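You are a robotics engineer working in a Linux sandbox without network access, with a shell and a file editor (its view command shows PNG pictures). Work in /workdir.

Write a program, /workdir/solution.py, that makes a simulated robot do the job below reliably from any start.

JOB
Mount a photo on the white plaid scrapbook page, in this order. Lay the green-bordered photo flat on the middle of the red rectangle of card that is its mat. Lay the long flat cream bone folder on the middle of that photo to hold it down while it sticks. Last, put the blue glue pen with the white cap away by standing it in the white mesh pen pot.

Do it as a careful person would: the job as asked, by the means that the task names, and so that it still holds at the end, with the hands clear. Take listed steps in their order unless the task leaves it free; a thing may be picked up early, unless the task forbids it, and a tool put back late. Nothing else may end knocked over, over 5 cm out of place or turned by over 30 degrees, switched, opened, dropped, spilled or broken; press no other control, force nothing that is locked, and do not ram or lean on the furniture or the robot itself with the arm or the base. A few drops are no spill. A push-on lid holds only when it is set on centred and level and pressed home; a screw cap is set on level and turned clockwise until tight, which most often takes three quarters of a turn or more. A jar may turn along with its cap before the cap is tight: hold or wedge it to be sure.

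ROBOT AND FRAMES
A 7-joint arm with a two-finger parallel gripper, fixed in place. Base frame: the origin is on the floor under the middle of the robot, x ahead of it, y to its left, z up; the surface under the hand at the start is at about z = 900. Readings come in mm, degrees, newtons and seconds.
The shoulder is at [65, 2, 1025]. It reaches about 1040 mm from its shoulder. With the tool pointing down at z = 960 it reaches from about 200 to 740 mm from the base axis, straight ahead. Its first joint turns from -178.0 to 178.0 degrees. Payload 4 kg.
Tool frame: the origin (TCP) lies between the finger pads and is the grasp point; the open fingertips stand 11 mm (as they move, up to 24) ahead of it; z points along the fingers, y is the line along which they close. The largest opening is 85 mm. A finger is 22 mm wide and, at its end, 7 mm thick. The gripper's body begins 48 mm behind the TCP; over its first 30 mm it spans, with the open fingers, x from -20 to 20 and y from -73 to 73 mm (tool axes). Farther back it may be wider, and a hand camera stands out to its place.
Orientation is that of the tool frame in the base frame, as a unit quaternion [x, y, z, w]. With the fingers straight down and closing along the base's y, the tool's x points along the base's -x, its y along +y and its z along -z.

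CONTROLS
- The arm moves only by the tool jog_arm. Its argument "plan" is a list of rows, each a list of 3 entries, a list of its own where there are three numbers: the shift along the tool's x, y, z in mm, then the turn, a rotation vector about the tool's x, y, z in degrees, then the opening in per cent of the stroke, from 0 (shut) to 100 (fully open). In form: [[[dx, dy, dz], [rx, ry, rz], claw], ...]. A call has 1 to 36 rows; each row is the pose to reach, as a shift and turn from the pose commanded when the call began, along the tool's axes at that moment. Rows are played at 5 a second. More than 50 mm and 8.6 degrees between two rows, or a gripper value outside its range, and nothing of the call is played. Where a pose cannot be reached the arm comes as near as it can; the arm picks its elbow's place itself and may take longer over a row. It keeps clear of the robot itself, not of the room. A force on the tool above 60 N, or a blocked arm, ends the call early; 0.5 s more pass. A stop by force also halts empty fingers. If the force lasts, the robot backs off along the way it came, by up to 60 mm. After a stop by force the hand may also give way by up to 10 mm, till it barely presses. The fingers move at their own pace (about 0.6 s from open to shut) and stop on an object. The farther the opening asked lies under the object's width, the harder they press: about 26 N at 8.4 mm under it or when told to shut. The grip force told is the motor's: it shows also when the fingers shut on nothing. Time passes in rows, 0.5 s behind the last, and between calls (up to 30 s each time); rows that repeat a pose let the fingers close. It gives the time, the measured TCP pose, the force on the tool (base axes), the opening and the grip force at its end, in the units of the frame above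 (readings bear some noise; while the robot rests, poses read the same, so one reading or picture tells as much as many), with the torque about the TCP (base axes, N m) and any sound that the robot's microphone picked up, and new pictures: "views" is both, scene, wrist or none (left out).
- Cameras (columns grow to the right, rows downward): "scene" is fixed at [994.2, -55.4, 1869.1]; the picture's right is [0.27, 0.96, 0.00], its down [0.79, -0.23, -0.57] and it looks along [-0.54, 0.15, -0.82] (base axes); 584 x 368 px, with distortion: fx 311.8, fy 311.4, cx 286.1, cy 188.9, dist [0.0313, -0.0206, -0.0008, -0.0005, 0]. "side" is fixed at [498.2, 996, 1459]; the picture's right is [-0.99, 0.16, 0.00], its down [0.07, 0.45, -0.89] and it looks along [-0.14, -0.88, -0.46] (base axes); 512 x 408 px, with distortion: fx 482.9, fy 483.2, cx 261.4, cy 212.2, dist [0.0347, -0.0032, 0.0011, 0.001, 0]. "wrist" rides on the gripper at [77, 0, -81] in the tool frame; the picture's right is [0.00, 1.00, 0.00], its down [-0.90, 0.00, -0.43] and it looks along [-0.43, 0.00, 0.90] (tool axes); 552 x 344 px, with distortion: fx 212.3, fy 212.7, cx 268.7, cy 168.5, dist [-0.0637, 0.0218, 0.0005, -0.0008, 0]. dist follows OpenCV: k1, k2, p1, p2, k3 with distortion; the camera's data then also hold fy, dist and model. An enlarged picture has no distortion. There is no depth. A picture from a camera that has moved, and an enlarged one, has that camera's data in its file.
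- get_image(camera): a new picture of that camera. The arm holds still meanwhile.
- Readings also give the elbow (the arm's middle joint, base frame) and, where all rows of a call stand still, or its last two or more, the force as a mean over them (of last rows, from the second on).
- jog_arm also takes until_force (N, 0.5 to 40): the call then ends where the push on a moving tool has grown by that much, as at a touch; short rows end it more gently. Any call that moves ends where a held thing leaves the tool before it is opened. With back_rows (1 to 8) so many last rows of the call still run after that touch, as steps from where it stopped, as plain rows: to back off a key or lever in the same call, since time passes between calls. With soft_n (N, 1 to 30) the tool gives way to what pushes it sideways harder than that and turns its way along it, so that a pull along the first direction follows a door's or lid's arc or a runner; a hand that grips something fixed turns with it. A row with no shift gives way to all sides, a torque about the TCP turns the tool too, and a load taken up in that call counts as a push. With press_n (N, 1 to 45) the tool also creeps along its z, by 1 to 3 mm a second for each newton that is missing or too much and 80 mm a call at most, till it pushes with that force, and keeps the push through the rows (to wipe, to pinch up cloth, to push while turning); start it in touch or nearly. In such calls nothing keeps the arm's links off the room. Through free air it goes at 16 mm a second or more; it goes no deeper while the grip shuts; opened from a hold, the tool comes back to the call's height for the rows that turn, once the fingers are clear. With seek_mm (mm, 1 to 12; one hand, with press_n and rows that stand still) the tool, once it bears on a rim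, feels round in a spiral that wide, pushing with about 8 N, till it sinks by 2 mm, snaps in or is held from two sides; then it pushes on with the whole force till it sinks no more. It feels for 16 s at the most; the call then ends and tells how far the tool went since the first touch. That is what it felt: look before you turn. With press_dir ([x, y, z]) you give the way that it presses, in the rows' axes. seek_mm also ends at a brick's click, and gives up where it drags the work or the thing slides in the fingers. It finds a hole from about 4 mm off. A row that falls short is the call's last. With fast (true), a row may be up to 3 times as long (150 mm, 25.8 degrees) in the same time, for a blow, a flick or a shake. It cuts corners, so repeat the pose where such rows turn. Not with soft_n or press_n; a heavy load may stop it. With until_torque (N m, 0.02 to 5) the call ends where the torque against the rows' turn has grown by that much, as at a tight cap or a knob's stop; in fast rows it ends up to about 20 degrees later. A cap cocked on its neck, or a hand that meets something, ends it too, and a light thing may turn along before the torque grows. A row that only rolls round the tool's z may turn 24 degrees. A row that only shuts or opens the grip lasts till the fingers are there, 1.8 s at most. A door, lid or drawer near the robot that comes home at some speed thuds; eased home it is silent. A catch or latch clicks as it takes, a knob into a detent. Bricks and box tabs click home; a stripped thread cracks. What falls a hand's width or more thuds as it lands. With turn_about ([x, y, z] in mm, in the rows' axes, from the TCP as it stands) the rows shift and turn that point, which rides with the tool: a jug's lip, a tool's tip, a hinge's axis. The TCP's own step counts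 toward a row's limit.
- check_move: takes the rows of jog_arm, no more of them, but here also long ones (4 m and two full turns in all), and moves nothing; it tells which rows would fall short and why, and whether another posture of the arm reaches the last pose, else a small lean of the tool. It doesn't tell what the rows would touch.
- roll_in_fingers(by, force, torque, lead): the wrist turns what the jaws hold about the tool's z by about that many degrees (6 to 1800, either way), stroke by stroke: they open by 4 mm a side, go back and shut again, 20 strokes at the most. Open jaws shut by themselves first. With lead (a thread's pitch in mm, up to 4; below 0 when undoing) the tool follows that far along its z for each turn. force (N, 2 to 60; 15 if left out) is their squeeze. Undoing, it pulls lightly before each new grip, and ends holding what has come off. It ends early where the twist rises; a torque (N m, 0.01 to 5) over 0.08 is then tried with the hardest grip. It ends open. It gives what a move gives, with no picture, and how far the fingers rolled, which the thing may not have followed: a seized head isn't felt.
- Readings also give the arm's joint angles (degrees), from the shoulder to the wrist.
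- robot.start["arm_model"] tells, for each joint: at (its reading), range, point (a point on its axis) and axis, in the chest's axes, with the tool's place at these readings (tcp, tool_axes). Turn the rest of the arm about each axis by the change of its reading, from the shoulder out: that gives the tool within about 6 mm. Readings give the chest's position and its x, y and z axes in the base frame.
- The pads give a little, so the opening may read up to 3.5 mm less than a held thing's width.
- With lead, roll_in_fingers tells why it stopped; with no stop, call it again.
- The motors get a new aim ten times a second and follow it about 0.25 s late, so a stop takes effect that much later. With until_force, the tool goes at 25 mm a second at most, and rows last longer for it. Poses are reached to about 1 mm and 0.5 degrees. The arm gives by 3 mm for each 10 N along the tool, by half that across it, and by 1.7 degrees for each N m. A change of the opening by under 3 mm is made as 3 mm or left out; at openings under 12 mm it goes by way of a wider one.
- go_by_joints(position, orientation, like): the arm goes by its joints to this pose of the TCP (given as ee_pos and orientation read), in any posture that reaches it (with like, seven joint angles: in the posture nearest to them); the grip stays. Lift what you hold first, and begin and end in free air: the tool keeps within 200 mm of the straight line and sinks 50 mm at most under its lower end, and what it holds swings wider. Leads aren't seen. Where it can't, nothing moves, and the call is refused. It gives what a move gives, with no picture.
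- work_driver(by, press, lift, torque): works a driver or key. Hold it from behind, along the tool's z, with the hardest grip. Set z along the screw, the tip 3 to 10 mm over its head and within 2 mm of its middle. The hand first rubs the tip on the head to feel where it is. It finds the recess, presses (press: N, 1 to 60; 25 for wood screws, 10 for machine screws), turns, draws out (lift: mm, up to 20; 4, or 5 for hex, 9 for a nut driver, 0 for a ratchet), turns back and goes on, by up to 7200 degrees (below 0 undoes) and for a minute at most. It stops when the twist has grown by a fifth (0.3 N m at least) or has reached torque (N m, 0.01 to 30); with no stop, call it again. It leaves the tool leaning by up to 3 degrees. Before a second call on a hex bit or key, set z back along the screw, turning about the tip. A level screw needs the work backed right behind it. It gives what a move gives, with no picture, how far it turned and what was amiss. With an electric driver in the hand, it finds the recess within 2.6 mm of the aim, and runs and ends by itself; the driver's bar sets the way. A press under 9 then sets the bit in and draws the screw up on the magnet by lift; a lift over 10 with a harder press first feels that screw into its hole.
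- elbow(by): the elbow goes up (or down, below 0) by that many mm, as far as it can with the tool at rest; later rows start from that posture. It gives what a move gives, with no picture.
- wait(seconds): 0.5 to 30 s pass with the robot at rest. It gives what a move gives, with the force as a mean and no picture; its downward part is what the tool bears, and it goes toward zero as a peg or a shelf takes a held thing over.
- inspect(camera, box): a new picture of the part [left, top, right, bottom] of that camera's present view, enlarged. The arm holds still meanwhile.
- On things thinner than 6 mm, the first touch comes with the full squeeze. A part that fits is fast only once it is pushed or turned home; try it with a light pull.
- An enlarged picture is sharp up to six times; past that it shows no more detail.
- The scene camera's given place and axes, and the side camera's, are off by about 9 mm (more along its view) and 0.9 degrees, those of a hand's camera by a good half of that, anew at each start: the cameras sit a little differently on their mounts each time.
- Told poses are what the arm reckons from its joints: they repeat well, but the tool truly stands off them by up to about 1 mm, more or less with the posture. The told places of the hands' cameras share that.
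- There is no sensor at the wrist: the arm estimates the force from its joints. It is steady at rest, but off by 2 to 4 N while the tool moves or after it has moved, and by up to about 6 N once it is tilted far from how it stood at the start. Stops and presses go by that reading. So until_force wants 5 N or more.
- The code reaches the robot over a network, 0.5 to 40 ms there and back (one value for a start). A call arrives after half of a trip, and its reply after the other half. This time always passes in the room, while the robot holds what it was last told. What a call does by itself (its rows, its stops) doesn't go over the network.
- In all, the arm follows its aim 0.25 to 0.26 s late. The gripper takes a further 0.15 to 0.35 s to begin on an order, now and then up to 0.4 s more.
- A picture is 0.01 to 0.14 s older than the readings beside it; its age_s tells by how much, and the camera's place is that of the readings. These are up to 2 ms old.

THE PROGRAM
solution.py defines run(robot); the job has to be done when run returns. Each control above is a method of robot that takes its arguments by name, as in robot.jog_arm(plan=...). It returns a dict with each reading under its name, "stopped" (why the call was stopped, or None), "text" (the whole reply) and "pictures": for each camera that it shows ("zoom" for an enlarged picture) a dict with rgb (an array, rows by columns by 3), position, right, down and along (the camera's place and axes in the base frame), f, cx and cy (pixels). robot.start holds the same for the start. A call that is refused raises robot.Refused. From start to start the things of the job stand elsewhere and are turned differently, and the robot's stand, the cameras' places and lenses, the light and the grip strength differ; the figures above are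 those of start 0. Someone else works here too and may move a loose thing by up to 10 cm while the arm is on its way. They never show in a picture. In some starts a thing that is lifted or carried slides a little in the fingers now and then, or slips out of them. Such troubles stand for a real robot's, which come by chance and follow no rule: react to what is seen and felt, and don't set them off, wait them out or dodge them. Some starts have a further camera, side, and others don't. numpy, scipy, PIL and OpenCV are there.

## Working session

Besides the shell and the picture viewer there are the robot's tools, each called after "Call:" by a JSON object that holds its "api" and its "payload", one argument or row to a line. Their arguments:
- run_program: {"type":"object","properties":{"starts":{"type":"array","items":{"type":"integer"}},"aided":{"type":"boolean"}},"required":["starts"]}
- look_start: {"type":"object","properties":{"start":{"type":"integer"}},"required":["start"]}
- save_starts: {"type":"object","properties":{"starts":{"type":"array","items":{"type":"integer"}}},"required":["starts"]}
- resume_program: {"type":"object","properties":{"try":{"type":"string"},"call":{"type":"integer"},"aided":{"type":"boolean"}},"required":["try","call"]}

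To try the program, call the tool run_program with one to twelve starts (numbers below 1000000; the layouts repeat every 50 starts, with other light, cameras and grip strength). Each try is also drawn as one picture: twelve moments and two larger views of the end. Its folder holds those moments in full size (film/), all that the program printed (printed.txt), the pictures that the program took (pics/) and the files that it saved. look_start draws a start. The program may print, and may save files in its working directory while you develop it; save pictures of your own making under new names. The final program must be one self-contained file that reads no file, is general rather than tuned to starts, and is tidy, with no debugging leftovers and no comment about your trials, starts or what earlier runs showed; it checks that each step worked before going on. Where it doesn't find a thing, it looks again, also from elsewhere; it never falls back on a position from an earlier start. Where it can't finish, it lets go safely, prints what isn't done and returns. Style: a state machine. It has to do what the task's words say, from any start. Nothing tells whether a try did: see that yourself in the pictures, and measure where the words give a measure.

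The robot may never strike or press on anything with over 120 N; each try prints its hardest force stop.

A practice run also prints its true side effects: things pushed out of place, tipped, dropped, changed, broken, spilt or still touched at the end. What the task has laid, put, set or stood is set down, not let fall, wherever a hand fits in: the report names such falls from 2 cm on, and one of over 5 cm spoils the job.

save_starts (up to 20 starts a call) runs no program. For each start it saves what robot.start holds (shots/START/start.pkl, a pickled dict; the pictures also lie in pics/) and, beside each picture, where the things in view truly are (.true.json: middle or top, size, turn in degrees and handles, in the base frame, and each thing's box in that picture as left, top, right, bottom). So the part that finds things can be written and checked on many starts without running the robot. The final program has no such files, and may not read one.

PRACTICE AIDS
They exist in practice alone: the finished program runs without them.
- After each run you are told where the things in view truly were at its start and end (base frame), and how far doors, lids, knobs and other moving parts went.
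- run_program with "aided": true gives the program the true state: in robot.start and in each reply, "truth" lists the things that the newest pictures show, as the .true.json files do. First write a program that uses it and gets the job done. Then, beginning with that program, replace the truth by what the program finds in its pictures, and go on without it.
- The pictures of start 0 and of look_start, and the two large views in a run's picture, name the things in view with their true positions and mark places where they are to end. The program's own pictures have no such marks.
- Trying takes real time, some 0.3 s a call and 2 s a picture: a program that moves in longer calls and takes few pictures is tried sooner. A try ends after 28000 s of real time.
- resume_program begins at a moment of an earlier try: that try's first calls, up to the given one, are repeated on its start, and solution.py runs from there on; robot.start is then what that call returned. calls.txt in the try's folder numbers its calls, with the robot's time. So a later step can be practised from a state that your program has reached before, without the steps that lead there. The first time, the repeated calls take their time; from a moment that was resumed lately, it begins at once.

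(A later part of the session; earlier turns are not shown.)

```bash
cd /workdir && cat src/d_counter.py src/e_arm.py src/f_scene.py
```

```text
# ------------------------------------------------------------------ the counter

def find_edge(views, z):
    """The x of the counter's near edge, where the grain of the stone gives way to the floor."""
    patch = Patch((60, -400), (400, 500), z, 1.0)
    lights = [blurred(view.sample("light", patch.points()), 0.8) for view in views]
    grain = np.nan_to_num(median_seen(np.hstack([np.abs(light[:, 4:] - light[:, :-4]) for light in lights]).T))
    rises = [np.convolve(np.pad(grain, span, "edge"), np.repeat([1, 0, -1], (span, 1, span)), "valid")
             for span in (30, 5)]
    return float(patch.xs[(np.maximum(rises[0], 0) * rises[1]).argmax()])


class FreeSpace:
    """How far each place on the counter is from anything that isn't bare stone."""

    def __init__(self, views, z, edge, cleared, blocked):
        """`cleared` and `blocked` are outlines to leave out and to put in, whatever the views show."""
        self.patch = Patch((edge - 120, -450), (edge + 480, 650), z, 3.0)
        grid = self.patch.points()
        near = (grid[..., 0] > edge + 10) & (grid[..., 0] < edge + 300)
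        layers = []
        for view in views:
            tints = np.stack([blurred(view.sample(name, grid), 1.3) for name in ("rosy", "tan")], -1)
            tints[np.linalg.norm(grid - view.told_place, axis=-1) > 520] = np.nan
            if np.isfinite(tints[near]).sum() > 6000:
                layers.append(np.linalg.norm(tints - median_seen(tints[near]), axis=-1))
        taken = (~(median_seen(layers) < 0.12) & (grid[..., 0] > edge + 6)).astype(np.uint8)
        taken = cv2.morphologyEx(taken, cv2.MORPH_OPEN, np.ones((3, 3), np.uint8))
        for value, outlines in enumerate((cleared, blocked)):
            for corners in outlines:
                cv2.fillConvexPoly(taken, np.column_stack(self._cells(corners)[::-1]).astype(np.int32), value)
        self.gaps = self.patch.step * (cv2.distanceTransform(1 - taken, cv2.DIST_L2, 5)
                                       - cv2.distanceTransform(taken, cv2.DIST_L2, 5))

    def _cells(self, points):
        return [np.clip(np.rint((points[..., i] - along[0]) / self.patch.step), 0, len(along) - 1).astype(int)
                for i, along in enumerate((self.patch.xs, self.patch.ys))]

    def gap(self, points):
        """Below zero inside a thing."""
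        rows, cols = self._cells(points)
        return self.gaps[rows, cols]


# ------------------------------------------------------------------ the arm

class Setback(Exception):
    """A step didn't go as planned."""


class Linkage:
    """Closed-form joint angles, with the elbow above the line from the shoulder to the wrist."""

    def __init__(self, start):
        model = start["arm_model"]
        points = np.vstack([model["point"], model["tcp"]]) + start["chest position"]
        self.shoulder = at_height(points[0], points[1, 2])
        self.upper, self.fore, self.hand = np.linalg.norm(np.diff(points[1::2], axis=0), axis=1)
        self.limits = np.array(model["range"], float)
        self.limits[3] = 15, self.limits[3, 1] + 4      # a straight elbow has no reach to spare

    def wrist(self, pose):
        """The middle of the wrist, from the shoulder."""
        return pose.place - self.hand * pose.axes[:, 2] - self.shoulder

    def postures(self, pose):
        """The two sets of joint angles, with the wrist bent either way."""
        way = self.wrist(pose)
        span = np.linalg.norm(way)
        elbow = np.arccos(np.clip((span ** 2 - self.upper ** 2 - self.fore ** 2) / (2 * self.upper * self.fore), -1, 1))
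        lift = np.arccos(way[2] / span) - np.arctan2(self.fore * np.sin(elbow), self.upper + self.fore * np.cos(elbow))
        arm = [heading_of(way), np.degrees(lift), 0.0, np.degrees(elbow)]
        rest = (turned(arm[0] * UP) @ turned([0, arm[1] + arm[3], 0])).T @ pose.axes @ turned(180 * UP)
        twist, bend, roll = heading_of(rest[:, 2]), np.degrees(np.arccos(np.clip(rest[2, 2], -1, 1))), heading_of(-rest[2])
        return [np.r_[arm, -twist, bend, roll], np.r_[arm, wrap(180 - twist), -bend, wrap(180 + roll)]]

    def margin(self, joints):
        """Degrees left to the nearest joint limit."""
        return float(min((joints - self.limits[:, 0]).min(), (self.limits[:, 1] - joints).min()))

    def follow(self, poses, joints):
        """The least margin on the way through the poses, starting out from these joint angles."""
        least = np.inf
        for pose in poses:
            joints = joints + min((wrap(other - joints) for other in self.postures(pose)), key=np.linalg.norm)
            least = min(least, self.margin(joints))
        return least

    def best_posture(self, poses):
        """(margin, joint angles at the first pose) for the way through the poses."""
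        options = [(self.follow(poses, joints), joints) for joints in self.postures(poses[0])]
        return max(options, key=lambda option: min(option[0], 15) - abs(option[1][4]) / 100)

    def sweep(self, start, goal, long_way=False):
        """Poses from start to goal that lead the wrist round the shoulder rather than past it."""
        quat = Rotation.from_matrix(goal.axes @ start.axes.T).as_quat()
        yaw = wrap(2 * np.degrees(np.arctan2(quat[2], quat[3])))
        tilt = Rotation.from_matrix(turned(-yaw * UP) @ goal.axes @ start.axes.T).as_rotvec(degrees=True)
        yaw -= long_way * np.copysign(360, yaw)
        ends = np.array([(np.hypot(*way[:2]), heading_of(way)) for way in map(self.wrist, (start, goal))])
        poses = []
        for share in np.linspace(0, 1, 13):
            axes = turned(share * yaw * UP) @ turned(share * tilt) @ start.axes
            radius, azimuth = ends[0] + share * (ends[1] - ends[0])
            place = self.shoulder + radius * toward(azimuth) + self.hand * axes[:, 2]
            poses.append(Pose(at_height(place, start.place[2] + share * (goal.place[2] - start.place[2])), axes))
        return poses


class Arm:
    """Moves given in the base frame, each checked for arrival."""

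    def __init__(self, robot):
        self.robot = robot
        self.linkage = Linkage(robot.start)
        self._take(robot.start)
        self.claw = min(100.0, 100 * self.width / STROKE)

    def _take(self, reply):
        self.pose = Pose(np.array(reply["ee_pos"], float), Rotation.from_quat(reply["orientation"]).as_matrix())
        self.joints = np.array(reply["joint angles"], float)
        self.width = reply["gripper_width"]
        self.force = np.array(reply["contact_force"], float)
        return reply["stopped"]

    def _rows(self, poses, step, turn):
        rows, last = [], self.pose
        for pose in poses:
            shift, spin = pose.place - last.place, turn_between(last.axes, pose.axes)
            rows += between(last, pose, int(max(np.linalg.norm(shift) / step, np.linalg.norm(spin) / turn)) + 1)
            last = pose
        return rows

    def _play(self, rows, **options):
        place, axes = self.pose
        plan = [[(axes.T @ (row.place - place)).tolist(), turn_between(axes, row.axes).tolist(), self.claw]
                for row in rows]
        return self._take(self.robot.jog_arm(plan=plan, **options))

    def go(self, *poses, step=35.0, turn=7.0, **options):
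        """Move through the poses in straight lines."""
        rows = self._rows(poses, step, turn)
        for first in range(0, len(rows), 36):
            part = rows[first:first + 36]
            stopped = self._play(part, **options)
            if stopped:
                raise Setback(stopped)
            if not alike(self.pose, part[-1], 8.0, 4.0):
                raise Setback("the arm fell short of its goal")

    def rise(self, z):
        if self.pose.place[2] < z - 10:
            self.go(raised(self.pose, z - self.pose.place[2]), step=25.0)

    def touch(self, depth, step=2.0):
        """Sink until something bears the tool; says whether anything did within the depth."""
        rows = self._rows([raised(self.pose, -depth)], step, 7.0)
        return any(self._play(rows[first:first + 36], until_force=6.0) for first in range(0, len(rows), 36))

    def grip(self, width):
        """Drive the fingers to this opening."""
        claw = min(100.0, 100.0 * width / STROKE)
        if abs(claw - self.claw) > 1:
            self.claw = claw
            self._play([self.pose] * 2)

    def swing(self, pose, joints=None):
        """Go from one high pose to another by the joints, which also brings the elbow back up."""
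        linkage = self.linkage
        if joints is None:
            joints = linkage.best_posture([pose])[1]
        quat = Rotation.from_matrix(pose.axes).as_quat()
        try:
            stopped = self._take(self.robot.go_by_joints(position=pose.place.tolist(), orientation=quat.tolist(),
                                                         like=joints.tolist()))
        except self.robot.Refused:
            paths = [linkage.sweep(self.pose, pose, long_way) for long_way in (False, True)]
            self.go(*max(paths, key=lambda path: linkage.follow(path, self.joints)))
        else:
            if stopped:
                raise Setback(stopped)


# ------------------------------------------------------------------ what is known of the scene

HIGH = 190.0            # above the counter, where the hand clears everything
LOOKOUTS = [((300, -150, 230), -90, 0), ((400, 0, 250), 0, 0), ((540, -100, 270), -10, 25),
            ((420, 380, 250), 30, 0), ((300, 250, 280), 200, 0)]        # place, heading and lean
WORK_AREA = (130, -450), (880, 650)


class Scene:
    """Where the counter and the things on it are, kept up to date from the wrist camera."""

    def __init__(self, arm):
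        self.arm = arm
        self.mount = np.zeros(6)
        self.z, self.edge = COUNTER_Z, None
        self.things = {}
        self.survey_views = []
        self.rounds = 0

    def __getitem__(self, shape):
        return self.things[shape.name]

    def __setitem__(self, shape, pose):
        self.things[shape.name] = pose

    def look(self):
        return View(self.arm.robot.get_image(camera="wrist")["pictures"]["wrist"], self.mount, self.arm.width)

    def look_closely(self, points):
        """An enlarged view of these points."""
        view = self.look()
        pixels = view.pixels(points)
        box = np.clip([pixels.min(0), pixels.max(0)], 0, view.size).astype(int)
        if (box[1] - box[0]).min() < 20:
            return view
        reply = self.arm.robot.inspect(camera="wrist", box=box.ravel().tolist())
        return View(reply["pictures"]["zoom"], self.mount, self.arm.width)

    def look_round(self, lookouts=LOOKOUTS):
        """Views from the lookouts, which shift with each round."""
        shift = min(self.rounds, 1) * 35 * toward(137 * self.rounds)
        self.rounds += 1
        self.arm.rise(self.z + HIGH)
        views = []
        for place, heading, lean in lookouts:
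            self.arm.swing(Pose(place + shift + self.z * UP, leaning(heading, lean)))
            views.append(self.look())
        return views

    def survey(self):
        """Calibrate the camera, then find the counter's edge and a first place for each thing."""
        views = self.survey_views = self.look_round()
        self.set_height(self.z)
        for shape in (PHOTO, MAT, FOLDER, PEN, POT):
            self._guess(shape, views)

    def set_height(self, z):
        """Take the counter to be at this height, and calibrate the camera on it."""
        mount = calibrate(self.survey_views, z)
        if mount is None:
            raise Setback("the views of the counter don't agree")
        self.things = {name: raised(pose, z - self.z) for name, pose in self.things.items()}
        self.mount[:], self.z = mount, z
        self.edge = find_edge(self.survey_views, z)

    def _guess(self, shape, views):
        found = find(shape, views, Patch(*WORK_AREA, self.z + shape.rise, 2.0))
        self[shape] = lying(found.place, found.heading)

    def spot(self, shape, view, reach=130):
        """Find the thing in the view, near its last known place; says whether it is there."""
        last = self[shape]
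        found = find(shape, [view], Patch(last.place - reach, last.place + reach, last.place[2], 2.0))
        if found.support < shape.sure:
            return False
        heading = heading_of(last.axes[:, 0])
        self[shape] = lying(found.place, heading + (wrap(found.heading - heading, shape.period) if shape.period else 0))
        return True

    def viewpoint(self, shape, offset):
        """A high pose from which the camera looks down on the thing, from `offset` beside it."""
        place = at_height(self[shape].place, self.z + HIGH) + offset
        azimuth = heading_of(place - self.arm.linkage.shoulder)
        poses = [Pose(place + (30 - 3.2 * lean) * toward(azimuth), leaning(azimuth, lean))
                 for lean in (25, 15, 35, 5, 45, -5, -15)]
        return first_fit(poses, lambda pose: self.arm.linkage.best_posture([pose])[0] - 8)

    def look_at(self, shape, offset=0.0):
        self.arm.rise(self.z + HIGH)
        self.arm.grip(STROKE)
        self.arm.swing(self.viewpoint(shape, offset))
        return self.look()

    def visit(self, shape):
        """Go and see the thing from above, and search for it if it isn't where it was.  Returns the view."""
        for side in (0, 70, -70):
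            view = self.look_at(shape, side * toward(90))
            if self.spot(shape, view):
                return view
            if side > 0:
                self._guess(shape, self.look_round())
        raise Setback(f"the {shape.name} isn't to be seen")

    def unmoved(self, shape):
        """Look from here; says whether the thing, and the pot, are still about where the plan has them."""
        before, pot = self[shape], self[POT]
        view = self.look()
        if not self.spot(shape, view):
            self.visit(shape)
            return False
        if shape is not POT:
            self.spot(POT, view)
        return alike(before, self[shape], 12.0, 8.0) and alike(pot, self[POT], 12.0, 8.0)

    def confirm(self, shape):
        """A last look, with the hand at the thing and hiding part of it."""
        thing = self[shape]
        found = fit(shape, [self.look()], thing.place, heading_of(thing.axes[:, 0]), in_sight=0.3)
        if found.support < 0.8 * shape.sure:
            raise Setback(f"the {shape.name} is no longer where it was")

    def shows_pen_in_pot(self, view):
        """Whether the blue of the barrel shows within the pot's outline."""
        pot = self[POT].place
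        rings = np.vstack([pot + line.points for line in POT.outlines])
        inside = np.zeros(view.hidden.shape, np.uint8)
        cv2.fillConvexPoly(inside, cv2.convexHull(view.pixels(rings).astype(np.int32)), 1)
        blue = blurred(view.feature("blue"), 1.0)[inside > 0]
        blue = blue[np.isfinite(blue)]
        return len(blue) > 0 and np.mean(blue > np.median(blue) + 0.3) > 0.015

    def free_space(self, views, mover):
        """The free counter, for moving that thing about."""
        outlines = {PHOTO.name: oblong(-6), FOLDER.name: lens(), POT.name: ring(POT_RADIUS)}
        cleared = [points_of(self[mover], oblong(-10))]
        blocked = [points_of(self.things[name], corners) for name, corners in outlines.items() if name != mover.name]
        return FreeSpace(views, self.z, self.edge, cleared, blocked)

    def clearance(self, poses, width, load=np.zeros((0, 4))):
        """How near the hand and its load (balls in tool axes) come to the pot and to the robot's column."""
        balls = np.vstack([hand_balls(round(width)), load])
        centres = np.array([points_of(pose, balls[:, :3]) for pose in poses])
        gaps = []
        for top, radius in ((at_height(self[POT].place, self.z + POT_HEIGHT), POT_RADIUS),
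                            (self.arm.linkage.shoulder + 60 * UP, 66.0)):
            beside = np.linalg.norm(centres[..., :2] - top[:2], axis=-1) - radius
            above = centres[..., 2] - top[2]
            outside = np.hypot(np.maximum(beside, 0), np.maximum(above, 0))
            gaps.append((outside + np.minimum(np.maximum(beside, above), 0) - balls[:, 3]).min())
        return float(min(gaps))

    def leeway(self, poses, width, load=np.zeros((0, 4)), joints=None):
        """From zero on, the way through the poses has joint travel and room to spare."""
        linkage = self.arm.linkage
        margin = linkage.best_posture(poses)[0] if joints is None else linkage.follow(poses, joints)
        return min(margin - 8, self.clearance(poses, width, load) - 12)
```

```bash
cd /workdir && cat src/g_plans.py src/h_job.py; cat hook.py
```

```text
# ------------------------------------------------------------------ plans

SLIDE_WIDTH = 34.0      # the opening with which two fingertips drag the photo
OVERHANG = 29.0         # of the middle of the photo's short side, beyond the counter's edge
BITE = 18.0             # how far the fingers reach onto the photo
PINCH_WIDTH = 34.0
LAY_PITCH = 33.0
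# The fingertips' height over the mat and their lead on the flat photo's place, as its far end settles.
LAY_PATH = [(110, 22), (84, 26), (70, 19), (50, 9), (30, 3), (16, 0.5)]
RELEASE_CREEP = 5.0     # how much farther the photo's end lies after the release than it seems before
FOLDER_OPENING, PEN_OPENING = 42.0, 36.0
CAP_HOLD, CAP_LEAN = PEN_TOP - 14, 45.0
PEN_TILT, POT_FLOOR = 7.0, 5.0

Transfer = namedtuple("Transfer", "grasp goal lift long_way")


def first_fit(options, leeway):
    """The first option with a leeway from zero on, or else the one that comes nearest."""
    best, best_leeway = None, -np.inf
    for option in options:
        value = leeway(option)
        if value >= 0:
            return option
        if value > best_leeway:
            best, best_leeway = option, value
    return best


def pressing(photo):
    """The pose in which two fingertips rest on the photo's far half."""
    place = points_of(photo, [25, 0, tip_ahead(SLIDE_WIDTH)])
    return Pose(place, flat_jaws(heading_of(photo.axes[:, 0]), 90))


def holding(photo, pitch, height, lead):
    """The pose with the fingertips `height` above and `lead` ahead of their bite on the lying photo."""
    axes = flat_jaws(heading_of(photo.axes[:, 0]), pitch)
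    return Pose(points_of(photo, [BITE - PHOTO_LENGTH / 2 + lead, 0, height]) - tip_ahead(0) * axes[:, 2], axes)


def pinch_path(photo):
    """From above the photo round the counter's edge, until the jaws lie above and below its overhang."""
    return [holding(photo, *stage) for stage in ((60, 170, 0), (20, 110, -20), (0, 0, -50), (0, 0, 0))]


def plan_slide(scene, space):
    """Poses of the photo from where it lies to a free stretch of the counter's edge."""
    rim = outline("green", 0, oblong(0), 12).points

    def crowding(photos):
        cost = 0.0
        for photo in photos:
            press = pressing(photo)
            cost += max(0.0, 20 - space.gap(points_of(photo, rim)).min()) ** 2
            cost += max(0.0, -scene.leeway([press], SLIDE_WIDTH)) ** 2
        return cost

    def goal_cost(goal):
        leeway = scene.leeway(pinch_path(goal), PINCH_WIDTH)
        return (crowding([goal]) + max(0.0, 12 - leeway) ** 2 + abs(heading_of(goal.axes[:, 0]) - 30)
                + np.linalg.norm(goal.place - photo.place) / 20)

    def route_cost(route):
        turn = sum(np.linalg.norm(turn_between(a.axes, b.axes)) for a, b in zip(route, route[1:]))
        length = sum(np.linalg.norm(b.place - a.place) for a, b in zip(route, route[1:]))
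        return crowding([pose for a, b in zip(route, route[1:]) for pose in between(a, b, 6)]) + (turn + length) / 10

    photo = scene[PHOTO]
    goal = min((lying([scene.edge - OVERHANG, y, photo.place[2]] + PHOTO_LENGTH / 2 * toward(heading), heading)
                for heading, y in product((20, 30, 40), range(-260, -20, 10))), key=goal_cost)
    start = min(photo, reversed_ends(photo), key=lambda pose: np.linalg.norm(turn_between(pose.axes, goal.axes)))
    halfway = between(start, goal, 2)[0]
    vias = [Pose(halfway.place + [dx, dy, 0], pose.axes)
            for dx, dy, pose in product(range(-40, 121, 40), range(-120, 121, 40), (start, halfway, goal))]
    return min(([start, via, goal] for via in vias if via.place[0] >= goal.place[0]), key=route_cost)


def rod_grasp(rod, surface, along, way, lean, width):
    """The pose whose lowest fingertip edges meet the surface on both sides of a long thing, `along` from its middle."""
    axes = leaning(heading_of(rod.axes[:, 0]) + way, lean)
    lowest = axes @ [-np.copysign(11, lean), 0, tip_ahead(width)]
    return Pose(at_height(points_of(rod, [along, 0]), surface) - lowest, axes)


def rod_load(rod, grasp, length, radius):
    """A held long thing as balls in tool axes."""
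    centres = points_of(rod, [(x, 0) for x in np.linspace(-length / 2, length / 2, 9)])
    return np.column_stack([(centres - grasp.place) @ grasp.axes, np.full(9, radius)])


def hovers(scene, grasp):
    """The poses from which the hand comes to a grasp, or leaves it: high above, and close by."""
    close = raised(withdrawn(grasp, 60), 15)
    return [Pose(at_height(close.place, scene.z + HIGH), grasp.axes), close]


def carry_path(scene, start, release, lift, long_way):
    """From a grasp to just above the release."""
    height = release.place[2] + lift
    ends = [Pose(at_height(pose.place, height), pose.axes) for pose in (start, release)]
    return scene.arm.linkage.sweep(*ends, long_way) + [raised(release, 12)]


def plan_transfer(scene, rod, surface, length, opening, alongs, goals):
    """How to take a long thing to one of the goals: held near its middle, leaning little and carried low."""
    def leeway(transfer):
        grasp, goal, lift, long_way = transfer
        release = carried(grasp, rod, goal)
        arrive, leave = hovers(scene, grasp) + [grasp], [release] + hovers(scene, release)[::-1]
        ends = min(scene.leeway(arrive, opening), scene.leeway(leave, opening))
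        if ends < -10:
            return ends - 100
        path = carry_path(scene, grasp, release, lift, long_way)
        return min(ends, scene.leeway([grasp] + path, opening, rod_load(rod, grasp, length, 8)))

    holds = sorted(product(alongs, (0, 180), (10, -10, 15, -15, 20, -20, 25, -25, 30, -30, 35, -35)),
                   key=lambda hold: abs(hold[0]) / 1.5 + abs(hold[2] - 1))
    grasps = [rod_grasp(rod, surface, *hold, opening) for hold in holds]
    return first_fit((Transfer(grasp, goal, lift, long_way) for lift, grasp, goal, long_way
                      in product((40, 130), grasps, goals, (False, True))), leeway)


def cap_grasp(scene, pen):
    """A slanting hold on the cap, from which the pen can be turned upright."""
    return rod_grasp(pen, pen.place[2] - PEN_WIDTH / 2, CAP_HOLD, 180, CAP_LEAN, PEN_OPENING)


def cap_leeway(scene, pen):
    grasp = cap_grasp(scene, pen)
    return scene.leeway(hovers(scene, grasp) + [grasp], PEN_OPENING)


def pen_rests(scene, space):
    """A few poses on the bare counter in which the pen can be taken by its cap."""
    body = [(x, y) for x in range(-110, 111, 20) for y in (-15, 15)]

    def room(pen):
        points = points_of(pen, body)
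        return min(space.gap(points).min(), points[:, 0].min() - scene.edge - 20, 60)

    pens = [lying([scene.edge + x, y, scene.z + PEN_WIDTH / 2], heading)
            for x, y, heading in product(range(100, 281, 20), range(-200, 400, 25), (-90, -60, 90, 60))]
    rests = []
    for pen in sorted(pens, key=lambda pen: np.linalg.norm(pen.place - scene[PEN].place) / 40 - room(pen)):
        if cap_leeway(scene, pen) > 6 and not any(alike(pen, other, 500, 20) for other in rests):
            rests.append(pen)
            if len(rests) == 2:
                break
    return rests


def standing_pen(scene, side):
    """The pen on the pot's floor, tilted a little toward `side`, so that it comes to rest against the rim."""
    along = UP * np.cos(np.radians(PEN_TILT)) + toward(side) * np.sin(np.radians(PEN_TILT))
    across = toward(side - 90)
    foot = at_height(scene[POT].place, scene.z + POT_FLOOR) + 10 * toward(side)
    return Pose(foot - PEN_FOOT * along, np.column_stack([along, across, np.cross(along, across)]))


def pot_lookout(scene, side):
    """Where the camera sees the pot past the held pen."""
    place = at_height(scene[POT].place, scene.z + 250) + 40 * toward(side) + 60 * toward(side + 90)
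    return Pose(place, leaning(side, -15))


# ------------------------------------------------------------------ the job

class State(Enum):
    SURVEY = auto()
    SLIDE_PHOTO = auto()
    PINCH_PHOTO = auto()
    CARRY_PHOTO = auto()
    LAY_PHOTO = auto()
    CHECK_PHOTO = auto()
    PICK_FOLDER = auto()
    LAY_FOLDER = auto()
    CHECK_FOLDER = auto()
    FIND_PEN = auto()
    PICK_PEN = auto()
    REST_PEN = auto()
    TAKE_CAP = auto()
    STAND_PEN = auto()
    CHECK_PEN = auto()
    DONE = auto()


# Where to go on after a setback, once the hand is empty and clear.
FALLBACK = {State.PINCH_PHOTO: State.SLIDE_PHOTO, State.CARRY_PHOTO: State.CHECK_PHOTO, State.LAY_PHOTO: State.CHECK_PHOTO,
            State.LAY_FOLDER: State.CHECK_FOLDER, State.PICK_PEN: State.FIND_PEN, State.REST_PEN: State.FIND_PEN,
            State.TAKE_CAP: State.FIND_PEN, State.STAND_PEN: State.CHECK_PEN}
MOST_VISITS = 8
HELD_WIDTHS = {PHOTO.name: (0.4, 5.0), FOLDER.name: (14.0, 27.0), PEN.name: (8.0, 18.0)}


class Job:
    """Each state is a method of the same name that returns the next state."""

    def __init__(self, robot):
        self.arm = Arm(robot)
        self.scene = Scene(self.arm)
        self.to_do = {PHOTO.name: "the photo on the middle of its mat",
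                      FOLDER.name: "the bone folder on the middle of the photo",
                      PEN.name: "the glue pen standing in the pot"}
        self.held = None        # the shape in the fingers
        self.grasp = None       # the tool's pose when they shut on it
        self.transfer = None
        self.rests = []
        self.pen_side = 0.0

    def run(self):
        state, visits = State.SURVEY, Counter()
        while state is not State.DONE and visits[state] < MOST_VISITS:
            visits[state] += 1
            try:
                state = getattr(self, state.name.lower())()
            except (Setback, self.arm.robot.Refused) as setback:
                print(f"{state.name}: {setback}")
                self.clear_hand()
                state = FALLBACK.get(state, state)
        self.clear_hand()
        print("Not done: " + "; ".join(self.to_do.values()) if self.to_do else "All done.")

    # ---- what the states share

    def holds(self):
        low, high = HELD_WIDTHS[self.held.name] if self.held else (0, 0)
        return low < self.arm.width < high

    def check_hold(self):
        if not self.holds():
            raise Setback(f"the {self.held.name} isn't in the fingers")

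    def shut_on(self, shape):
        self.held, self.grasp = shape, self.arm.pose
        self.arm.grip(0.0)
        self.check_hold()

    def let_go(self, width):
        self.held = None
        self.arm.grip(width)

    def clear_hand(self):
        """Set down whatever is held, and raise the open hand."""
        arm = self.arm
        try:
            if self.held:
                last = self.scene[self.held]
                self.scene[self.held] = Pose(at_height(arm.pose.place, last.place[2]), last.axes)
            if self.holds():
                arm.touch(arm.pose.place[2] - self.scene.z, step=4.0)
            self.let_go(max(arm.width, 30.0))
            arm.rise(self.scene.z + HIGH)
        except (Setback, arm.robot.Refused) as setback:
            print(f"The hand can't get clear: {setback}")

    def take_rod(self, shape, grasp, opening, onward):
        """Take the folder or the pen, unless a last look shows that it has moved; says whether it is held."""
        arm, scene = self.arm, self.scene
        planned = scene[shape]
        high, close = hovers(scene, grasp)
        arm.rise(scene.z + HIGH)
        arm.grip(STROKE)
        arm.swing(high, arm.linkage.best_posture([high, close, grasp] + onward)[1])
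        if not scene.unmoved(shape):
            return False
        arm.grip(opening)
        arm.go(close)
        if not scene.unmoved(shape):
            return False
        grasp = carried(grasp, planned, scene[shape])
        arm.go(raised(grasp, 8), step=15.0)
        if not arm.touch(16, step=1.5) or arm.pose.place[2] > grasp.place[2] + 5.5:
            raise Setback(f"the fingertips didn't come down beside the {shape.name}")
        arm.go(raised(arm.pose, 0.5 + tip_ahead(HELD_WIDTHS[shape.name][1]) - tip_ahead(opening)))
        scene.confirm(shape)
        self.shut_on(shape)
        return True

    def start_transfer(self, shape, surface, length, opening, alongs, goals):
        rod = self.scene[shape]
        self.transfer = grasp, goal, lift, long_way = plan_transfer(self.scene, rod, surface, length, opening, alongs, goals)
        onward = carry_path(self.scene, grasp, carried(grasp, rod, goal), lift, long_way)
        return self.take_rod(shape, grasp, opening, onward)

    def finish_transfer(self, opening):
        """Carry the held thing to its goal and set it down there."""
        arm, scene, shape = self.arm, self.scene, self.held
        _, goal, lift, long_way = self.transfer
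        release = carried(self.grasp, scene[shape], goal)
        arm.go(*carry_path(scene, arm.pose, release, lift, long_way), step=25.0)
        self.check_hold()
        if not arm.touch(25, step=1.5):
            raise Setback(f"the {shape.name} found nothing to rest on")
        self.let_go(opening)
        scene[shape] = goal
        arm.go(*hovers(scene, arm.pose)[::-1], step=25.0)

    # ---- the states

    def survey(self):
        self.arm.grip(STROKE)
        self.scene.survey()
        self.scene.visit(MAT)
        return State.SLIDE_PHOTO

    def slide_photo(self):
        arm, scene = self.arm, self.scene
        view = scene.visit(PHOTO)
        for shape in (FOLDER, POT):
            scene.spot(shape, view)
        route = plan_slide(scene, scene.free_space(scene.survey_views + [view], PHOTO))
        scene[PHOTO] = route[0]
        press = pressing(route[0])
        arm.swing(raised(press, HIGH - 20))
        arm.grip(SLIDE_WIDTH)
        arm.go(raised(press, 80))
        if not scene.unmoved(PHOTO):
            return State.SLIDE_PHOTO
        route[0] = scene[PHOTO]
        press = pressing(route[0])
        arm.go(raised(press, 12), step=20.0)
        if not arm.touch(30, step=1.5):
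            raise Setback("the fingertips didn't meet the photo")
        scene.confirm(PHOTO)
        height = arm.pose.place[2]
        arm.go(*(Pose(at_height(pose.place, height), pose.axes) for pose in map(pressing, route[1:])),
               step=10.0, turn=4.0, press_n=6.0)
        felt = arm.pose.place[2] - tip_ahead(SLIDE_WIDTH) - 0.8
        scene[PHOTO] = route[-1]
        arm.go(raised(arm.pose, 15), raised(arm.pose, 110), step=20.0)
        if abs(felt - scene.z) > 1.0:
            scene.set_height(felt)
        return State.PINCH_PHOTO

    def pinch_photo(self):
        arm, scene = self.arm, self.scene
        arm.grip(PINCH_WIDTH)
        if not scene.unmoved(PHOTO):
            return State.SLIDE_PHOTO
        photo = scene[PHOTO]
        if abs(scene.edge - points_of(photo, [-PHOTO_LENGTH / 2, 0])[0] - OVERHANG - 2) > 6:
            return State.SLIDE_PHOTO
        *approach, pinch = pinch_path(photo)
        arm.go(*approach)
        arm.go(pinch, step=10.0)
        self.shut_on(PHOTO)
        return State.CARRY_PHOTO

    def carry_photo(self):
        arm, scene = self.arm, self.scene
        lifted = holding(scene[PHOTO], 22, 110, 15)
        arm.go(holding(scene[PHOTO], 8, 40, 3), lifted, step=15.0, turn=4.0)
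        self.check_hold()
        mat = scene[MAT] = min(scene[MAT], reversed_ends(scene[MAT]), key=lambda pose: -pose.axes[0, 0])
        above = holding(mat, LAY_PITCH, *LAY_PATH[0])
        middle = between(lifted, above, 2)[0]
        routes = [between(lifted, via, 6) + between(via, above, 6)
                  for via in (Pose(middle.place, turned(swerve * UP) @ middle.axes) for swerve in range(0, 91, 15))]
        arm.go(*first_fit(routes, lambda route: scene.leeway(route, 0, joints=arm.joints) - 4), step=25.0)
        self.check_hold()
        mat_before = scene[MAT]
        if scene.spot(MAT, scene.look()) and alike(mat_before, scene[MAT], 4.0, 3.0):
            scene[MAT] = mat_before
        return State.LAY_PHOTO

    def lay_photo(self):
        arm, scene = self.arm, self.scene
        mat = aim = scene[MAT]
        wanted = Pose(points_of(mat, [-RELEASE_CREEP, 0, PHOTO_END.rise]), mat.axes)
        for _ in range(4):
            arm.go(*(holding(aim, LAY_PITCH, *stage) for stage in LAY_PATH), step=8.0)
            self.check_hold()
            scene[PHOTO_END] = wanted
            view = scene.look_closely(points_of(mat, list(product((-40, 105), (-85, 85)))))
            if not scene.spot(PHOTO_END, view, 45) or alike(scene[PHOTO_END], wanted, 4.5, 2.5):
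                break
            arm.go(*(holding(aim, LAY_PITCH, *stage) for stage in LAY_PATH[::-1]), step=12.0)
            aim = carried(aim, scene[PHOTO_END], wanted)
        self.let_go(12.0)
        scene[PHOTO] = raised(mat, PHOTO.rise)
        arm.go(Pose(arm.pose.place - 38 * aim.axes[:, 0], arm.pose.axes), step=8.0)
        return State.CHECK_PHOTO

    def check_photo(self):
        scene = self.scene
        scene.visit(PHOTO)
        if not alike(scene[PHOTO], scene[MAT], 40.0, 180.0):
            return State.SLIDE_PHOTO
        del self.to_do[PHOTO.name]
        return State.PICK_FOLDER

    def pick_folder(self):
        scene = self.scene
        goals = [scene[PHOTO], reversed_ends(scene[PHOTO])]
        held = self.start_transfer(FOLDER, scene[FOLDER].place[2], FOLDER_LENGTH, FOLDER_OPENING,
                                   (0, 15, -15, 30, -30, 45, -45), goals)
        return State.LAY_FOLDER if held else State.PICK_FOLDER

    def lay_folder(self):
        self.finish_transfer(FOLDER_OPENING)
        return State.CHECK_FOLDER

    def check_folder(self):
        scene = self.scene
        scene.spot(PHOTO, scene.visit(FOLDER))
        if np.linalg.norm((scene[FOLDER].place - scene[PHOTO].place)[:2]) > 7:
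            return State.PICK_FOLDER
        del self.to_do[FOLDER.name]
        return State.FIND_PEN

    def find_pen(self):
        scene = self.scene
        scene.visit(PEN)
        if cap_leeway(scene, scene[PEN]) >= 0:
            return State.TAKE_CAP
        views = scene.look_round([LOOKOUTS[i] for i in (0, 1, 3)])
        scene.spot(POT, views[-1])
        self.rests = pen_rests(scene, scene.free_space(views, PEN))
        return State.PICK_PEN

    def pick_pen(self):
        surface = self.scene[PEN].place[2] - PEN_WIDTH / 2
        held = self.start_transfer(PEN, surface, PEN_TOP - PEN_FOOT, PEN_OPENING, (-12, -30), self.rests)
        return State.REST_PEN if held else State.PICK_PEN

    def rest_pen(self):
        self.finish_transfer(PEN_OPENING)
        return State.FIND_PEN

    def take_cap(self):
        held = self.take_rod(PEN, cap_grasp(self.scene, self.scene[PEN]), PEN_OPENING, [])
        return State.STAND_PEN if held else State.FIND_PEN

    def stand_pen(self):
        arm, scene = self.arm, self.scene
        arm.rise(scene.z + HIGH - 30)
        self.check_hold()

        def path(side, long_way):
            release = carried(self.grasp, scene[PEN], standing_pen(scene, side))
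            return arm.linkage.sweep(arm.pose, pot_lookout(scene, side), long_way) + [raised(release, 120), release]

        heading = heading_of(-arm.pose.axes[:, 1]) - 90
        side, long_way = first_fit([(heading + turn, False) for turn in sorted(range(-160, 181, 20), key=abs)],
                                   lambda way: arm.linkage.follow(path(*way), arm.joints) - 12)
        arm.go(*path(side, long_way)[:-2], step=25.0)
        self.check_hold()
        pot = scene[POT]
        if not scene.spot(POT, scene.look()):
            raise Setback("the pen pot isn't to be seen")
        if not alike(pot, scene[POT], 12.0, 8.0):
            return State.STAND_PEN
        above, release = path(side, False)[-2:]
        arm.go(above, step=20.0)
        self.check_hold()
        if not arm.touch(135, step=4.0) or arm.pose.place[2] > release.place[2] + 15:
            raise Setback("the pen didn't come down on the pot's floor")
        scene.look()
        self.let_go(30.0)
        self.pen_side = side
        arm.go(withdrawn(arm.pose, 45), step=10.0)
        return State.CHECK_PEN

    def check_pen(self):
        scene = self.scene
        for turn in (180, 60, -60):
            view = scene.look_at(POT, 110 * toward(self.pen_side + turn))
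            if scene.spot(POT, view) and scene.shows_pen_in_pot(view):
                del self.to_do[PEN.name]
                return State.DONE
        return State.FIND_PEN


def run(robot):
    Job(robot).run()


# ================= development only
import json as _json
_log=open('log.txt','w')
def _p(*a):
    print(*a,file=_log,flush=True)
_NAMES={'end of the photo':'green matted photo','photo':'green matted photo','red mat':'red matted photo','bone folder':'bone folder','glue pen':'glue pen','pen pot':'pen pot'}
_T={}
def _tpose(n):
    t=_T.get(_NAMES[n])
    if not t: return None
    c=np.array(t['centre'],float)
    if n=='glue pen': yaw=t['yaw']+90; c=c+5.5*toward(yaw)
    elif 'yaw' in t: yaw=t['yaw']
    else: yaw=heading_of(np.array(t['own_corners'][1])-t['own_corners'][0])+(90 if n=='photo' and 0 else 0)
    return c,yaw,t
class _Spy:
    def __init__(s,r): s.r=r; s.start=r.start; s.Refused=r.Refused; s.n=0
    def __getattr__(s,name):
        f=getattr(s.r,name)
        def g(**kw):
            s.n+=1
            try: rep=f(**kw)
            except s.r.Refused as e:
                _p('  #%d %s REFUSED %s'%(s.n,name,e)); raise
            for t in rep.get('truth') or []:
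                o=_T.get(t['name'])
                if o and t['name'] in _NAMES.values() and np.linalg.norm(np.array(o['centre'])-t['centre'])>(0.5 if t['name'].startswith('red') else 3): _p('     truth moved',t['name'],o['centre'],'->',t['centre'],t.get('yaw'),t.get('tilt'))
                _T[t['name']]=t
            if 'ee_pos' in rep and name not in('get_image','inspect'):
                _p('  #%d %s%s t%.0f'%(s.n,name[:5],len(kw.get('plan',[])) or '',rep['time_s']),rep['ee_pos'],'F',rep['contact_force'],'w',rep['gripper_width'],'q',[int(x) for x in rep['joint angles']],rep['stopped'] or '',rep.get('sound') or '')
            else: _p('  #%d %s'%(s.n,name))
            return rep
        return g
_find=find
def find(shape,views,patch):
    f=_find(shape,views,patch); t=_tpose(shape.name); e=''
    if t: e='err %.1f %.1f %.1f'%(*(f.place-t[0])[:2],wrap(f.heading-t[1],shape.period or 1e-3))
    _p('     find',shape.name,len(views),np.round(f.place,1).tolist(),'%.1f s%.2f'%(f.heading,f.support),e)
    return f
_confirm=Scene.confirm
def _c(self,shape):
    global fit
    real=fit
    def spy(*a,**k):
        f=real(*a,**k); t=_tpose(shape.name)
        _p('     confirm',shape.name,np.round(f.place,1).tolist(),'%.1f s%.2f'%(f.heading,f.support),'err %.1f %.1f %.1f'%(*(f.place-t[0])[:2],wrap(f.heading-t[1],shape.period or 1e-3)) if t else '')
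        return f
    fit=spy
    try: _confirm(self,shape)
    finally: fit=real
Scene.confirm=_c
def _wrapstate(n):
    f=getattr(Job,n)
    def g(self):
        _p(n.upper())
        try: r=f(self)
        except Exception as e:
            _p('  EXC',repr(e)); raise
        if n=='survey': _p('     mount',self.scene.mount.round(2).tolist(),'z %.1f edge %.0f'%(self.scene.z,self.scene.edge))
        return r
    setattr(Job,n,g)
for _s in State:
    if hasattr(Job,_s.name.lower()): _wrapstate(_s.name.lower())
def run(robot):
    Job(_Spy(robot)).run()
```

```bash
cd /workdir && cut -c1-210 runs/011_start6/log.txt | head -120; ls runs/011_start6 runs/011_start6/pics | head -80
```

```text
SURVEY
  #1 go_by t9 [299.7, -150.4, 1130.3] F [0.5, 1.4, 0.9] w 85.0 q [-25, -4, 6, 95, 0, 89, -58]  
  #2 get_image
  #3 go_by t13 [400.3, 0.4, 1149.9] F [1.3, 0.5, 0.9] w 85.0 q [-7, 3, -8, 83, 0, 92, 0]  
  #4 get_image
  #5 go_by t15 [539.6, -100.6, 1170.0] F [0.1, -0.6, 2.7] w 85.0 q [-14, 6, -2, 82, 0, 66, 2]  
  #6 get_image
  #7 go_by t18 [419.7, 380.2, 1149.6] F [0.5, 0.1, 1.4] w 85.0 q [45, 31, -2, 44, 1, 103, -17]  
  #8 get_image
  #9 go_by t28 [300.3, 250.3, 1179.8] F [0.5, 1.4, 2.1] w 85.0 q [39, 5, -7, 76, 0, 98, 153]  
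  #10 get_image
     find photo 5 [320.5, 29.4, 900.3] 93.9 s0.93 err 0.5 -0.6 0.2
     find red mat 5 [685.0, 44.3, 903.4] 26.4 s0.98 err -0.0 -0.7 -0.0
     find bone folder 5 [366.7, 300.9, 900.0] 26.1 s1.00 err 0.7 -0.1 0.1
     find glue pen 5 [688.2, -247.7, 908.0] 5.6 s0.97 err 0.7 -1.2 -0.4
     find pen pot 5 [341.5, 495.9, 900.0] 0.0 s1.00 err -0.5 -0.1 0.0
  #11 go_by t46 [635.2, 41.3, 1090.3] F [0.6, 0.4, 3.4] w 85.0 q [4, 18, 1, 80, 0, 55, 0]  
  #12 get_image
     find red mat 1 [685.2, 44.0, 903.4] 26.4 s0.98 err 0.2 -1.0 0.0
     mount [-3.41, -0.69, 0.27, -0.08, 0.42, 0.44] z 900.0 edge 162
SLIDE_PHOTO
  #13 go_by t49 [270.4, 23.7, 1089.7] F [1.6, 0.0, 3.4] w 85.0 q [6, -33, 0, 124, 0, 64, 0]  
  #14 get_image
     find photo 1 [320.4, 29.5, 900.3] 94.0 s0.93 err 0.4 -0.5 0.3
     find bone folder 1 [366.9, 301.3, 900.0] 26.2 s1.00 err 0.9 0.3 0.2
     find pen pot 1 [261.7, 398.7, 900.0] 0.0 s0.12 err -80.3 -97.3 0.0
  #15 go_by t52 [318.2, 54.8, 1093.4] F [0.3, 1.1, 1.8] w 85.0 q [10, -6, -1, 103, 0, 82, -7]  
  #16 jog_a2 t54 [318.7, 54.0, 1093.6] F [0.4, 1.6, 2.3] w 34.3 q [10, -6, -1, 103, 0, 82, -6]  
  #17 jog_a3 t55 [318.2, 54.2, 1003.5] F [0.2, -0.6, 2.9] w 34.3 q [9, -2, -1, 117, 0, 65, -8]  
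  #18 get_image
     find photo 1 [320.3, 29.0, 900.3] 94.0 s0.90 err 0.3 -1.0 0.4
     find pen pot 1 [231.6, 364.1, 900.0] 0.0 s0.02 err -110.4 -131.9 -0.0
  #19 jog_a4 t57 [318.5, 54.3, 935.1] F [-0.7, 1.2, 1.8] w 34.3 q [9, 3, -1, 126, 0, 50, -7]  
  #20 jog_a21 t59 [319.3, 54.6, 924.2] F [0.1, 0.2, 2.7] w 34.3 q [9, 4, -1, 127, 0, 47, -7] stopped in row 11: the force on the tool changed by as much as was asked; the commanded pose now lies on the row's li
  #21 get_image
     confirm photo [321.1, 29.0, 900.3] 94.0 s1.00 err 1.1 -1.0 0.3
     truth moved green matted photo [320.0, 30.0, 900.0] -> [195.0, -73.0, 900.0] None None
  #22 jog_a26 t65 [215.7, -62.6, 924.1] F [0.0, 1.2, 6.7] w 34.6 q [-12, -10, 8, 140, 1, 48, -40]  
  #23 jog_a6 t66 [213.9, -62.4, 957.0] F [-0.9, 1.0, 1.6] w 33.9 q [-12, -14, 7, 136, 2, 57, -41] stopped in row 3: the held thing left the tool; the commanded pose is now the measured one 
  EXC Setback('stopped in row 3: the held thing left the tool; the commanded pose is now the measured one')
  #24 jog_a6 t68 [213.3, -62.2, 1090.3] F [-0.1, 1.1, 0.7] w 33.9 q [-12, -21, 5, 114, 2, 86, -42]  
SLIDE_PHOTO
  #25 jog_a2 t70 [213.3, -62.3, 1090.3] F [0.0, 1.1, 0.5] w 85.0 q [-12, -21, 5, 114, 2, 86, -42]  
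  #26 go_by_joints REFUSED it found no way there; nothing moved
  #27 jog_a13 t73 [178.2, -66.0, 1089.6] F [0.6, 0.5, 2.8] w 85.0 q [-3, -38, 5, 122, 9, 82, -22]  
  #28 get_image
     find photo 1 [194.3, -73.5, 900.3] 30.2 s0.87 err -0.7 -0.5 -0.0
     find bone folder 1 [264.0, 314.0, 900.0] 143.8 s0.30 err -102.0 13.0 117.8
     find pen pot 1 [249.0, 388.6, 900.0] -0.0 s0.05 err -93.0 -107.4 -0.0
  #29 go_by t76 [215.4, -60.6, 1093.8] F [-0.2, 1.2, 4.1] w 85.0 q [-21, -20, 0, 113, 0, 87, -38]  
  #30 jog_a2 t78 [215.7, -60.9, 1093.8] F [-0.4, 1.0, 3.5] w 33.6 q [-21, -20, 0, 113, 0, 87, -38]  
  #31 jog_a3 t79 [216.1, -60.6, 1003.5] F [0.4, 1.9, 2.5] w 33.6 q [-21, -17, 0, 128, 0, 68, -37]  
  #32 get_image
     find photo 1 [194.7, -73.8, 900.3] 30.1 s0.78 err -0.3 -0.8 -0.1
     find pen pot 1 [420.3, 435.3, 900.0] 0.0 s0.05 err 78.3 -60.7 -0.0
  #33 jog_a4 t80 [216.4, -61.4, 935.5] F [0.3, 0.7, 2.1] w 33.6 q [-21, -11, 0, 138, 0, 52, -37]  
  #34 jog_a21 t83 [216.7, -61.2, 924.5] F [1.2, 0.9, 3.2] w 33.6 q [-21, -9, 0, 140, 0, 48, -37] stopped in row 10: the force on the tool changed by as much as was asked; the commanded pose now lies on the row'
  #35 get_image
     confirm photo [194.4, -74.1, 900.3] 30.4 s0.86 err 0.4 -1.1 0.1
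     truth moved green matted photo [194.0, -73.0, 900.0] -> [193.0, -84.0, 900.0] None None
  #36 jog_a2 t84 [215.2, -72.8, 924.3] F [0.3, 1.6, 6.3] w 33.9 q [-22, -8, 2, 139, 0, 49, -35]  
  #37 jog_a6 t86 [215.2, -72.1, 1033.9] F [0.5, 0.3, 0.1] w 33.6 q [-20, -18, 3, 123, 1, 75, -37]  
PINCH_PHOTO
  #38 get_image
     find photo 1 [192.3, -84.6, 900.3] 29.8 s0.82 err 0.3 -0.6 -0.0
     find pen pot 1 [405.9, 385.4, 900.0] -0.0 s0.10 err 63.9 -110.6 -0.0
  #39 jog_a15 t89 [83.0, -148.0, 898.7] F [2.0, 2.4, 4.5] w 33.6 q [6, -94, 115, 115, 12, 84, 20]  
  #40 jog_a6 t91 [125.4, -121.8, 900.6] F [2.9, 0.3, 4.6] w 33.6 q [7, -94, 116, 124, 14, 75, 19]  
  #41 jog_a2 t92 [125.6, -122.0, 900.6] F [2.7, 0.4, 4.3] w 1.8 q [7, -94, 116, 124, 14, 75, 19]  
CARRY_PHOTO
     truth moved green matted photo [192.0, -84.0, 900.0] -> [201.0, -79.0, 987.0] None None
  #42 jog_a9 t95 [140.8, -114.1, 1019.2] F [2.7, 1.1, 3.0] w 1.8 q [3, -65, 88, 131, -1, 72, 9]  
     truth moved green matted photo [201.0, -79.0, 987.0] -> [696.0, 48.0, 980.0] None None
  #43 jog_a24 t100 [640.9, 20.4, 1024.9] F [1.1, 2.0, 4.0] w 1.8 q [114, -37, 109, 117, -30, -1, -17]  
  #44 get_image
     find red mat 1 [684.6, 43.8, 903.4] 26.4 s0.95 err -0.4 -1.2 0.0
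LAY_PHOTO
     truth moved green matted photo [696.0, 48.0, 980.0] -> [684.0, 43.0, 909.0] None None
  #45 jog_a15 t104 [620.0, 12.3, 932.1] F [1.8, 0.2, 5.8] w 1.8 q [115, -53, 110, 126, -21, -18, -13]  
  #46 get_image
  #47 inspect
     find end of the photo 1 [690.4, 73.5, 904.2] -64.7 s0.77 err 6.4 30.5 89.5
     truth moved green matted photo [684.0, 43.0, 909.0] -> [695.0, 50.0, 982.0] None None
  #48 jog_a12 t107 [639.7, 21.8, 1026.8] F [2.7, 0.8, 2.6] w 1.8 q [114, -37, 109, 117, -29, -1, -17]  
     truth moved green matted photo [695.0, 50.0, 982.0] -> [706.0, 61.0, 981.0] None None
  #49 jog_a27 t110 [708.9, -0.5, 1025.9] F [1.6, 0.8, -0.9] w 1.8 q [155, -76, 117, 3, 2, 116, 3]  
  EXC Setback('the arm fell short of its goal')
     truth moved green matted photo [706.0, 61.0, 981.0] -> [705.0, 72.0, 906.0] None None
  #50 jog_a32 t117 [709.3, -0.3, 923.0] F [0.1, 2.0, 1.1] w 1.8 q [147, -80, 117, 26, 5, 99, 9] stopped in row 29: the force on the tool changed by as much as was asked; the commanded pose now lies on the row's
     truth moved red matted photo [685.0, 45.0, 903.0] -> [686.0, 43.0, 903.0] None None
  #51 jog_a2 t118 [709.6, 2.1, 930.2] F [-0.9, 4.3, 9.0] w 29.7 q [147, -79, 117, 26, 5, 99, 9]  
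     truth moved green matted photo [705.0, 74.0, 908.0] -> [704.0, 77.0, 903.0] None None
     truth moved red matted photo [686.0, 43.0, 903.0] -> [686.0, 40.0, 903.0] None None
  #52 jog_a7 t120 [708.5, 0.9, 1036.4] F [-0.9, 1.8, 0.8] w 30.4 q [156, -76, 111, 2, 9, 117, 2]  
CHECK_PHOTO
  #53 jog_a3 t122 [707.9, 1.4, 1053.0] F [0.2, 0.8, -0.3] w 30.4 q [156, -75, 110, 2, 9, 117, 1]  
  EXC Setback('the arm fell short of its goal')
  #54 jog_a2 t124 [707.2, 3.4, 1071.1] F [0.7, 0.5, -0.3] w 30.4 q [156, -73, 102, 2, 16, 117, 0]  
CHECK_PHOTO
  #55 jog_a1 t125 [705.0, 4.6, 1088.9] F [1.2, 1.4, -0.8] w 30.4 q [156, -72, 102, 1, 16, 118, -1]  
  #56 jog_a2 t127 [705.0, 4.6, 1089.0] F [1.1, 1.4, -0.8] w 85.0 q [156, -72, 102, 1, 16, 118, -1]  
  #57 go_by t135 [659.0, -0.5, 1089.7] F [0.2, 0.4, 4.1] w 85.0 q [1, 22, 2, 76, 0, 57, 0]  
  #58 get_image
     find photo 1 [704.8, 77.3, 900.3] 94.1 s0.90 err 0.8 0.3 -0.0
PICK_FOLDER
  #59 go_by t143 [363.4, 299.8, 1090.0] F [0.3, 0.2, 1.5] w 85.0 q [44, 9, -3, 89, 4, 72, -22]  
  #60 get_image
     find bone folder 1 [367.0, 300.8, 900.0] 26.1 s1.00 err 1.0 -0.2 0.1
     find pen pot 1 [341.9, 496.7, 900.0] -0.0 s0.87 err -0.1 0.7 -0.0
  #61 jog_a2 t145 [363.9, 299.7, 1090.1] F [0.4, 0.2, 1.5] w 41.6 q [44, 9, -3, 89, 4, 72, -22]  
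  #62 jog_a3 t146 [364.1, 299.7, 997.9] F [0.0, -0.4, 1.7] w 42.0 q [43, 12, -3, 102, 5, 55, -23]  
  #63 get_image
     find bone folder 1 [369.3, 301.7, 900.0] 26.4 s0.66 err 3.3 0.7 0.4
  #64 jog_a4 t148 [363.7, 300.0, 1089.7] F [1.0, 1.4, 0.3] w 41.6 q [43, 8, -4, 89, 4, 71, -21]  
  #65 jog_a2 t149 [363.7, 299.9, 1089.9] F [1.1, 1.0, 0.6] w 85.0 q [43, 8, -4, 89, 4, 72, -21]  
  #66 go_by t151 [331.6, 265.6, 1089.8] F [1.7, 1.5, 1.5] w 85.0 q [40, -7, -3, 110, -1, 51, 1]  
  #67 get_image
     find bone folder 1 [366.8, 300.9, 900.0] 26.1 s1.00 err 0.8 -0.1 0.1
PICK_FOLDER
  #68 go_by t157 [363.3, 299.1, 1090.0] F [1.4, 0.6, 1.6] w 85.0 q [46, 9, 0, 89, 3, 72, -21]  
runs/011_start6:
calls.txt
film
film.png
log.txt
pics
printed.txt
solution.py

runs/011_start6/pics:
000_scene.json
000_scene.png
000_side.json
000_side.png
000_wrist.json
000_wrist.png
003_wrist.json
003_wrist.png
005_wrist.json
005_wrist.png
008_wrist.json
008_wrist.png
010_wrist.json
010_wrist.png
013_wrist.json
013_wrist.png
016_wrist.json
016_wrist.png
018_wrist.json
018_wrist.png
023_wrist.json
023_wrist.png
027_wrist.json
027_wrist.png
036_wrist.json
036_wrist.png
041_wrist.json
041_wrist.png
044_wrist.json
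044_wrist.png
048_wrist.json
048_wrist.png
057_wrist.json
057_wrist.png
059_wrist.json
059_wrist.png
060_zoom.json
060_zoom.png
075_wrist.json
075_wrist.png
078_wrist.json
078_wrist.png
081_wrist.json
081_wrist.png
086_wrist.json
086_wrist.png
088_wrist.json
088_wrist.png
092_wrist.json
092_wrist.png
096_wrist.json
096_wrist.png
104_wrist.json
104_wrist.png
107_wrist.json
107_wrist.png
110_wrist.json
110_wrist.png
114_wrist.json
114_wrist.png
136_wrist.json
136_wrist.png
138_wrist.json
138_wrist.png
140_wrist.json
140_wrist.png
142_wrist.json
142_wrist.png
145_wrist.json
145_wrist.png
```

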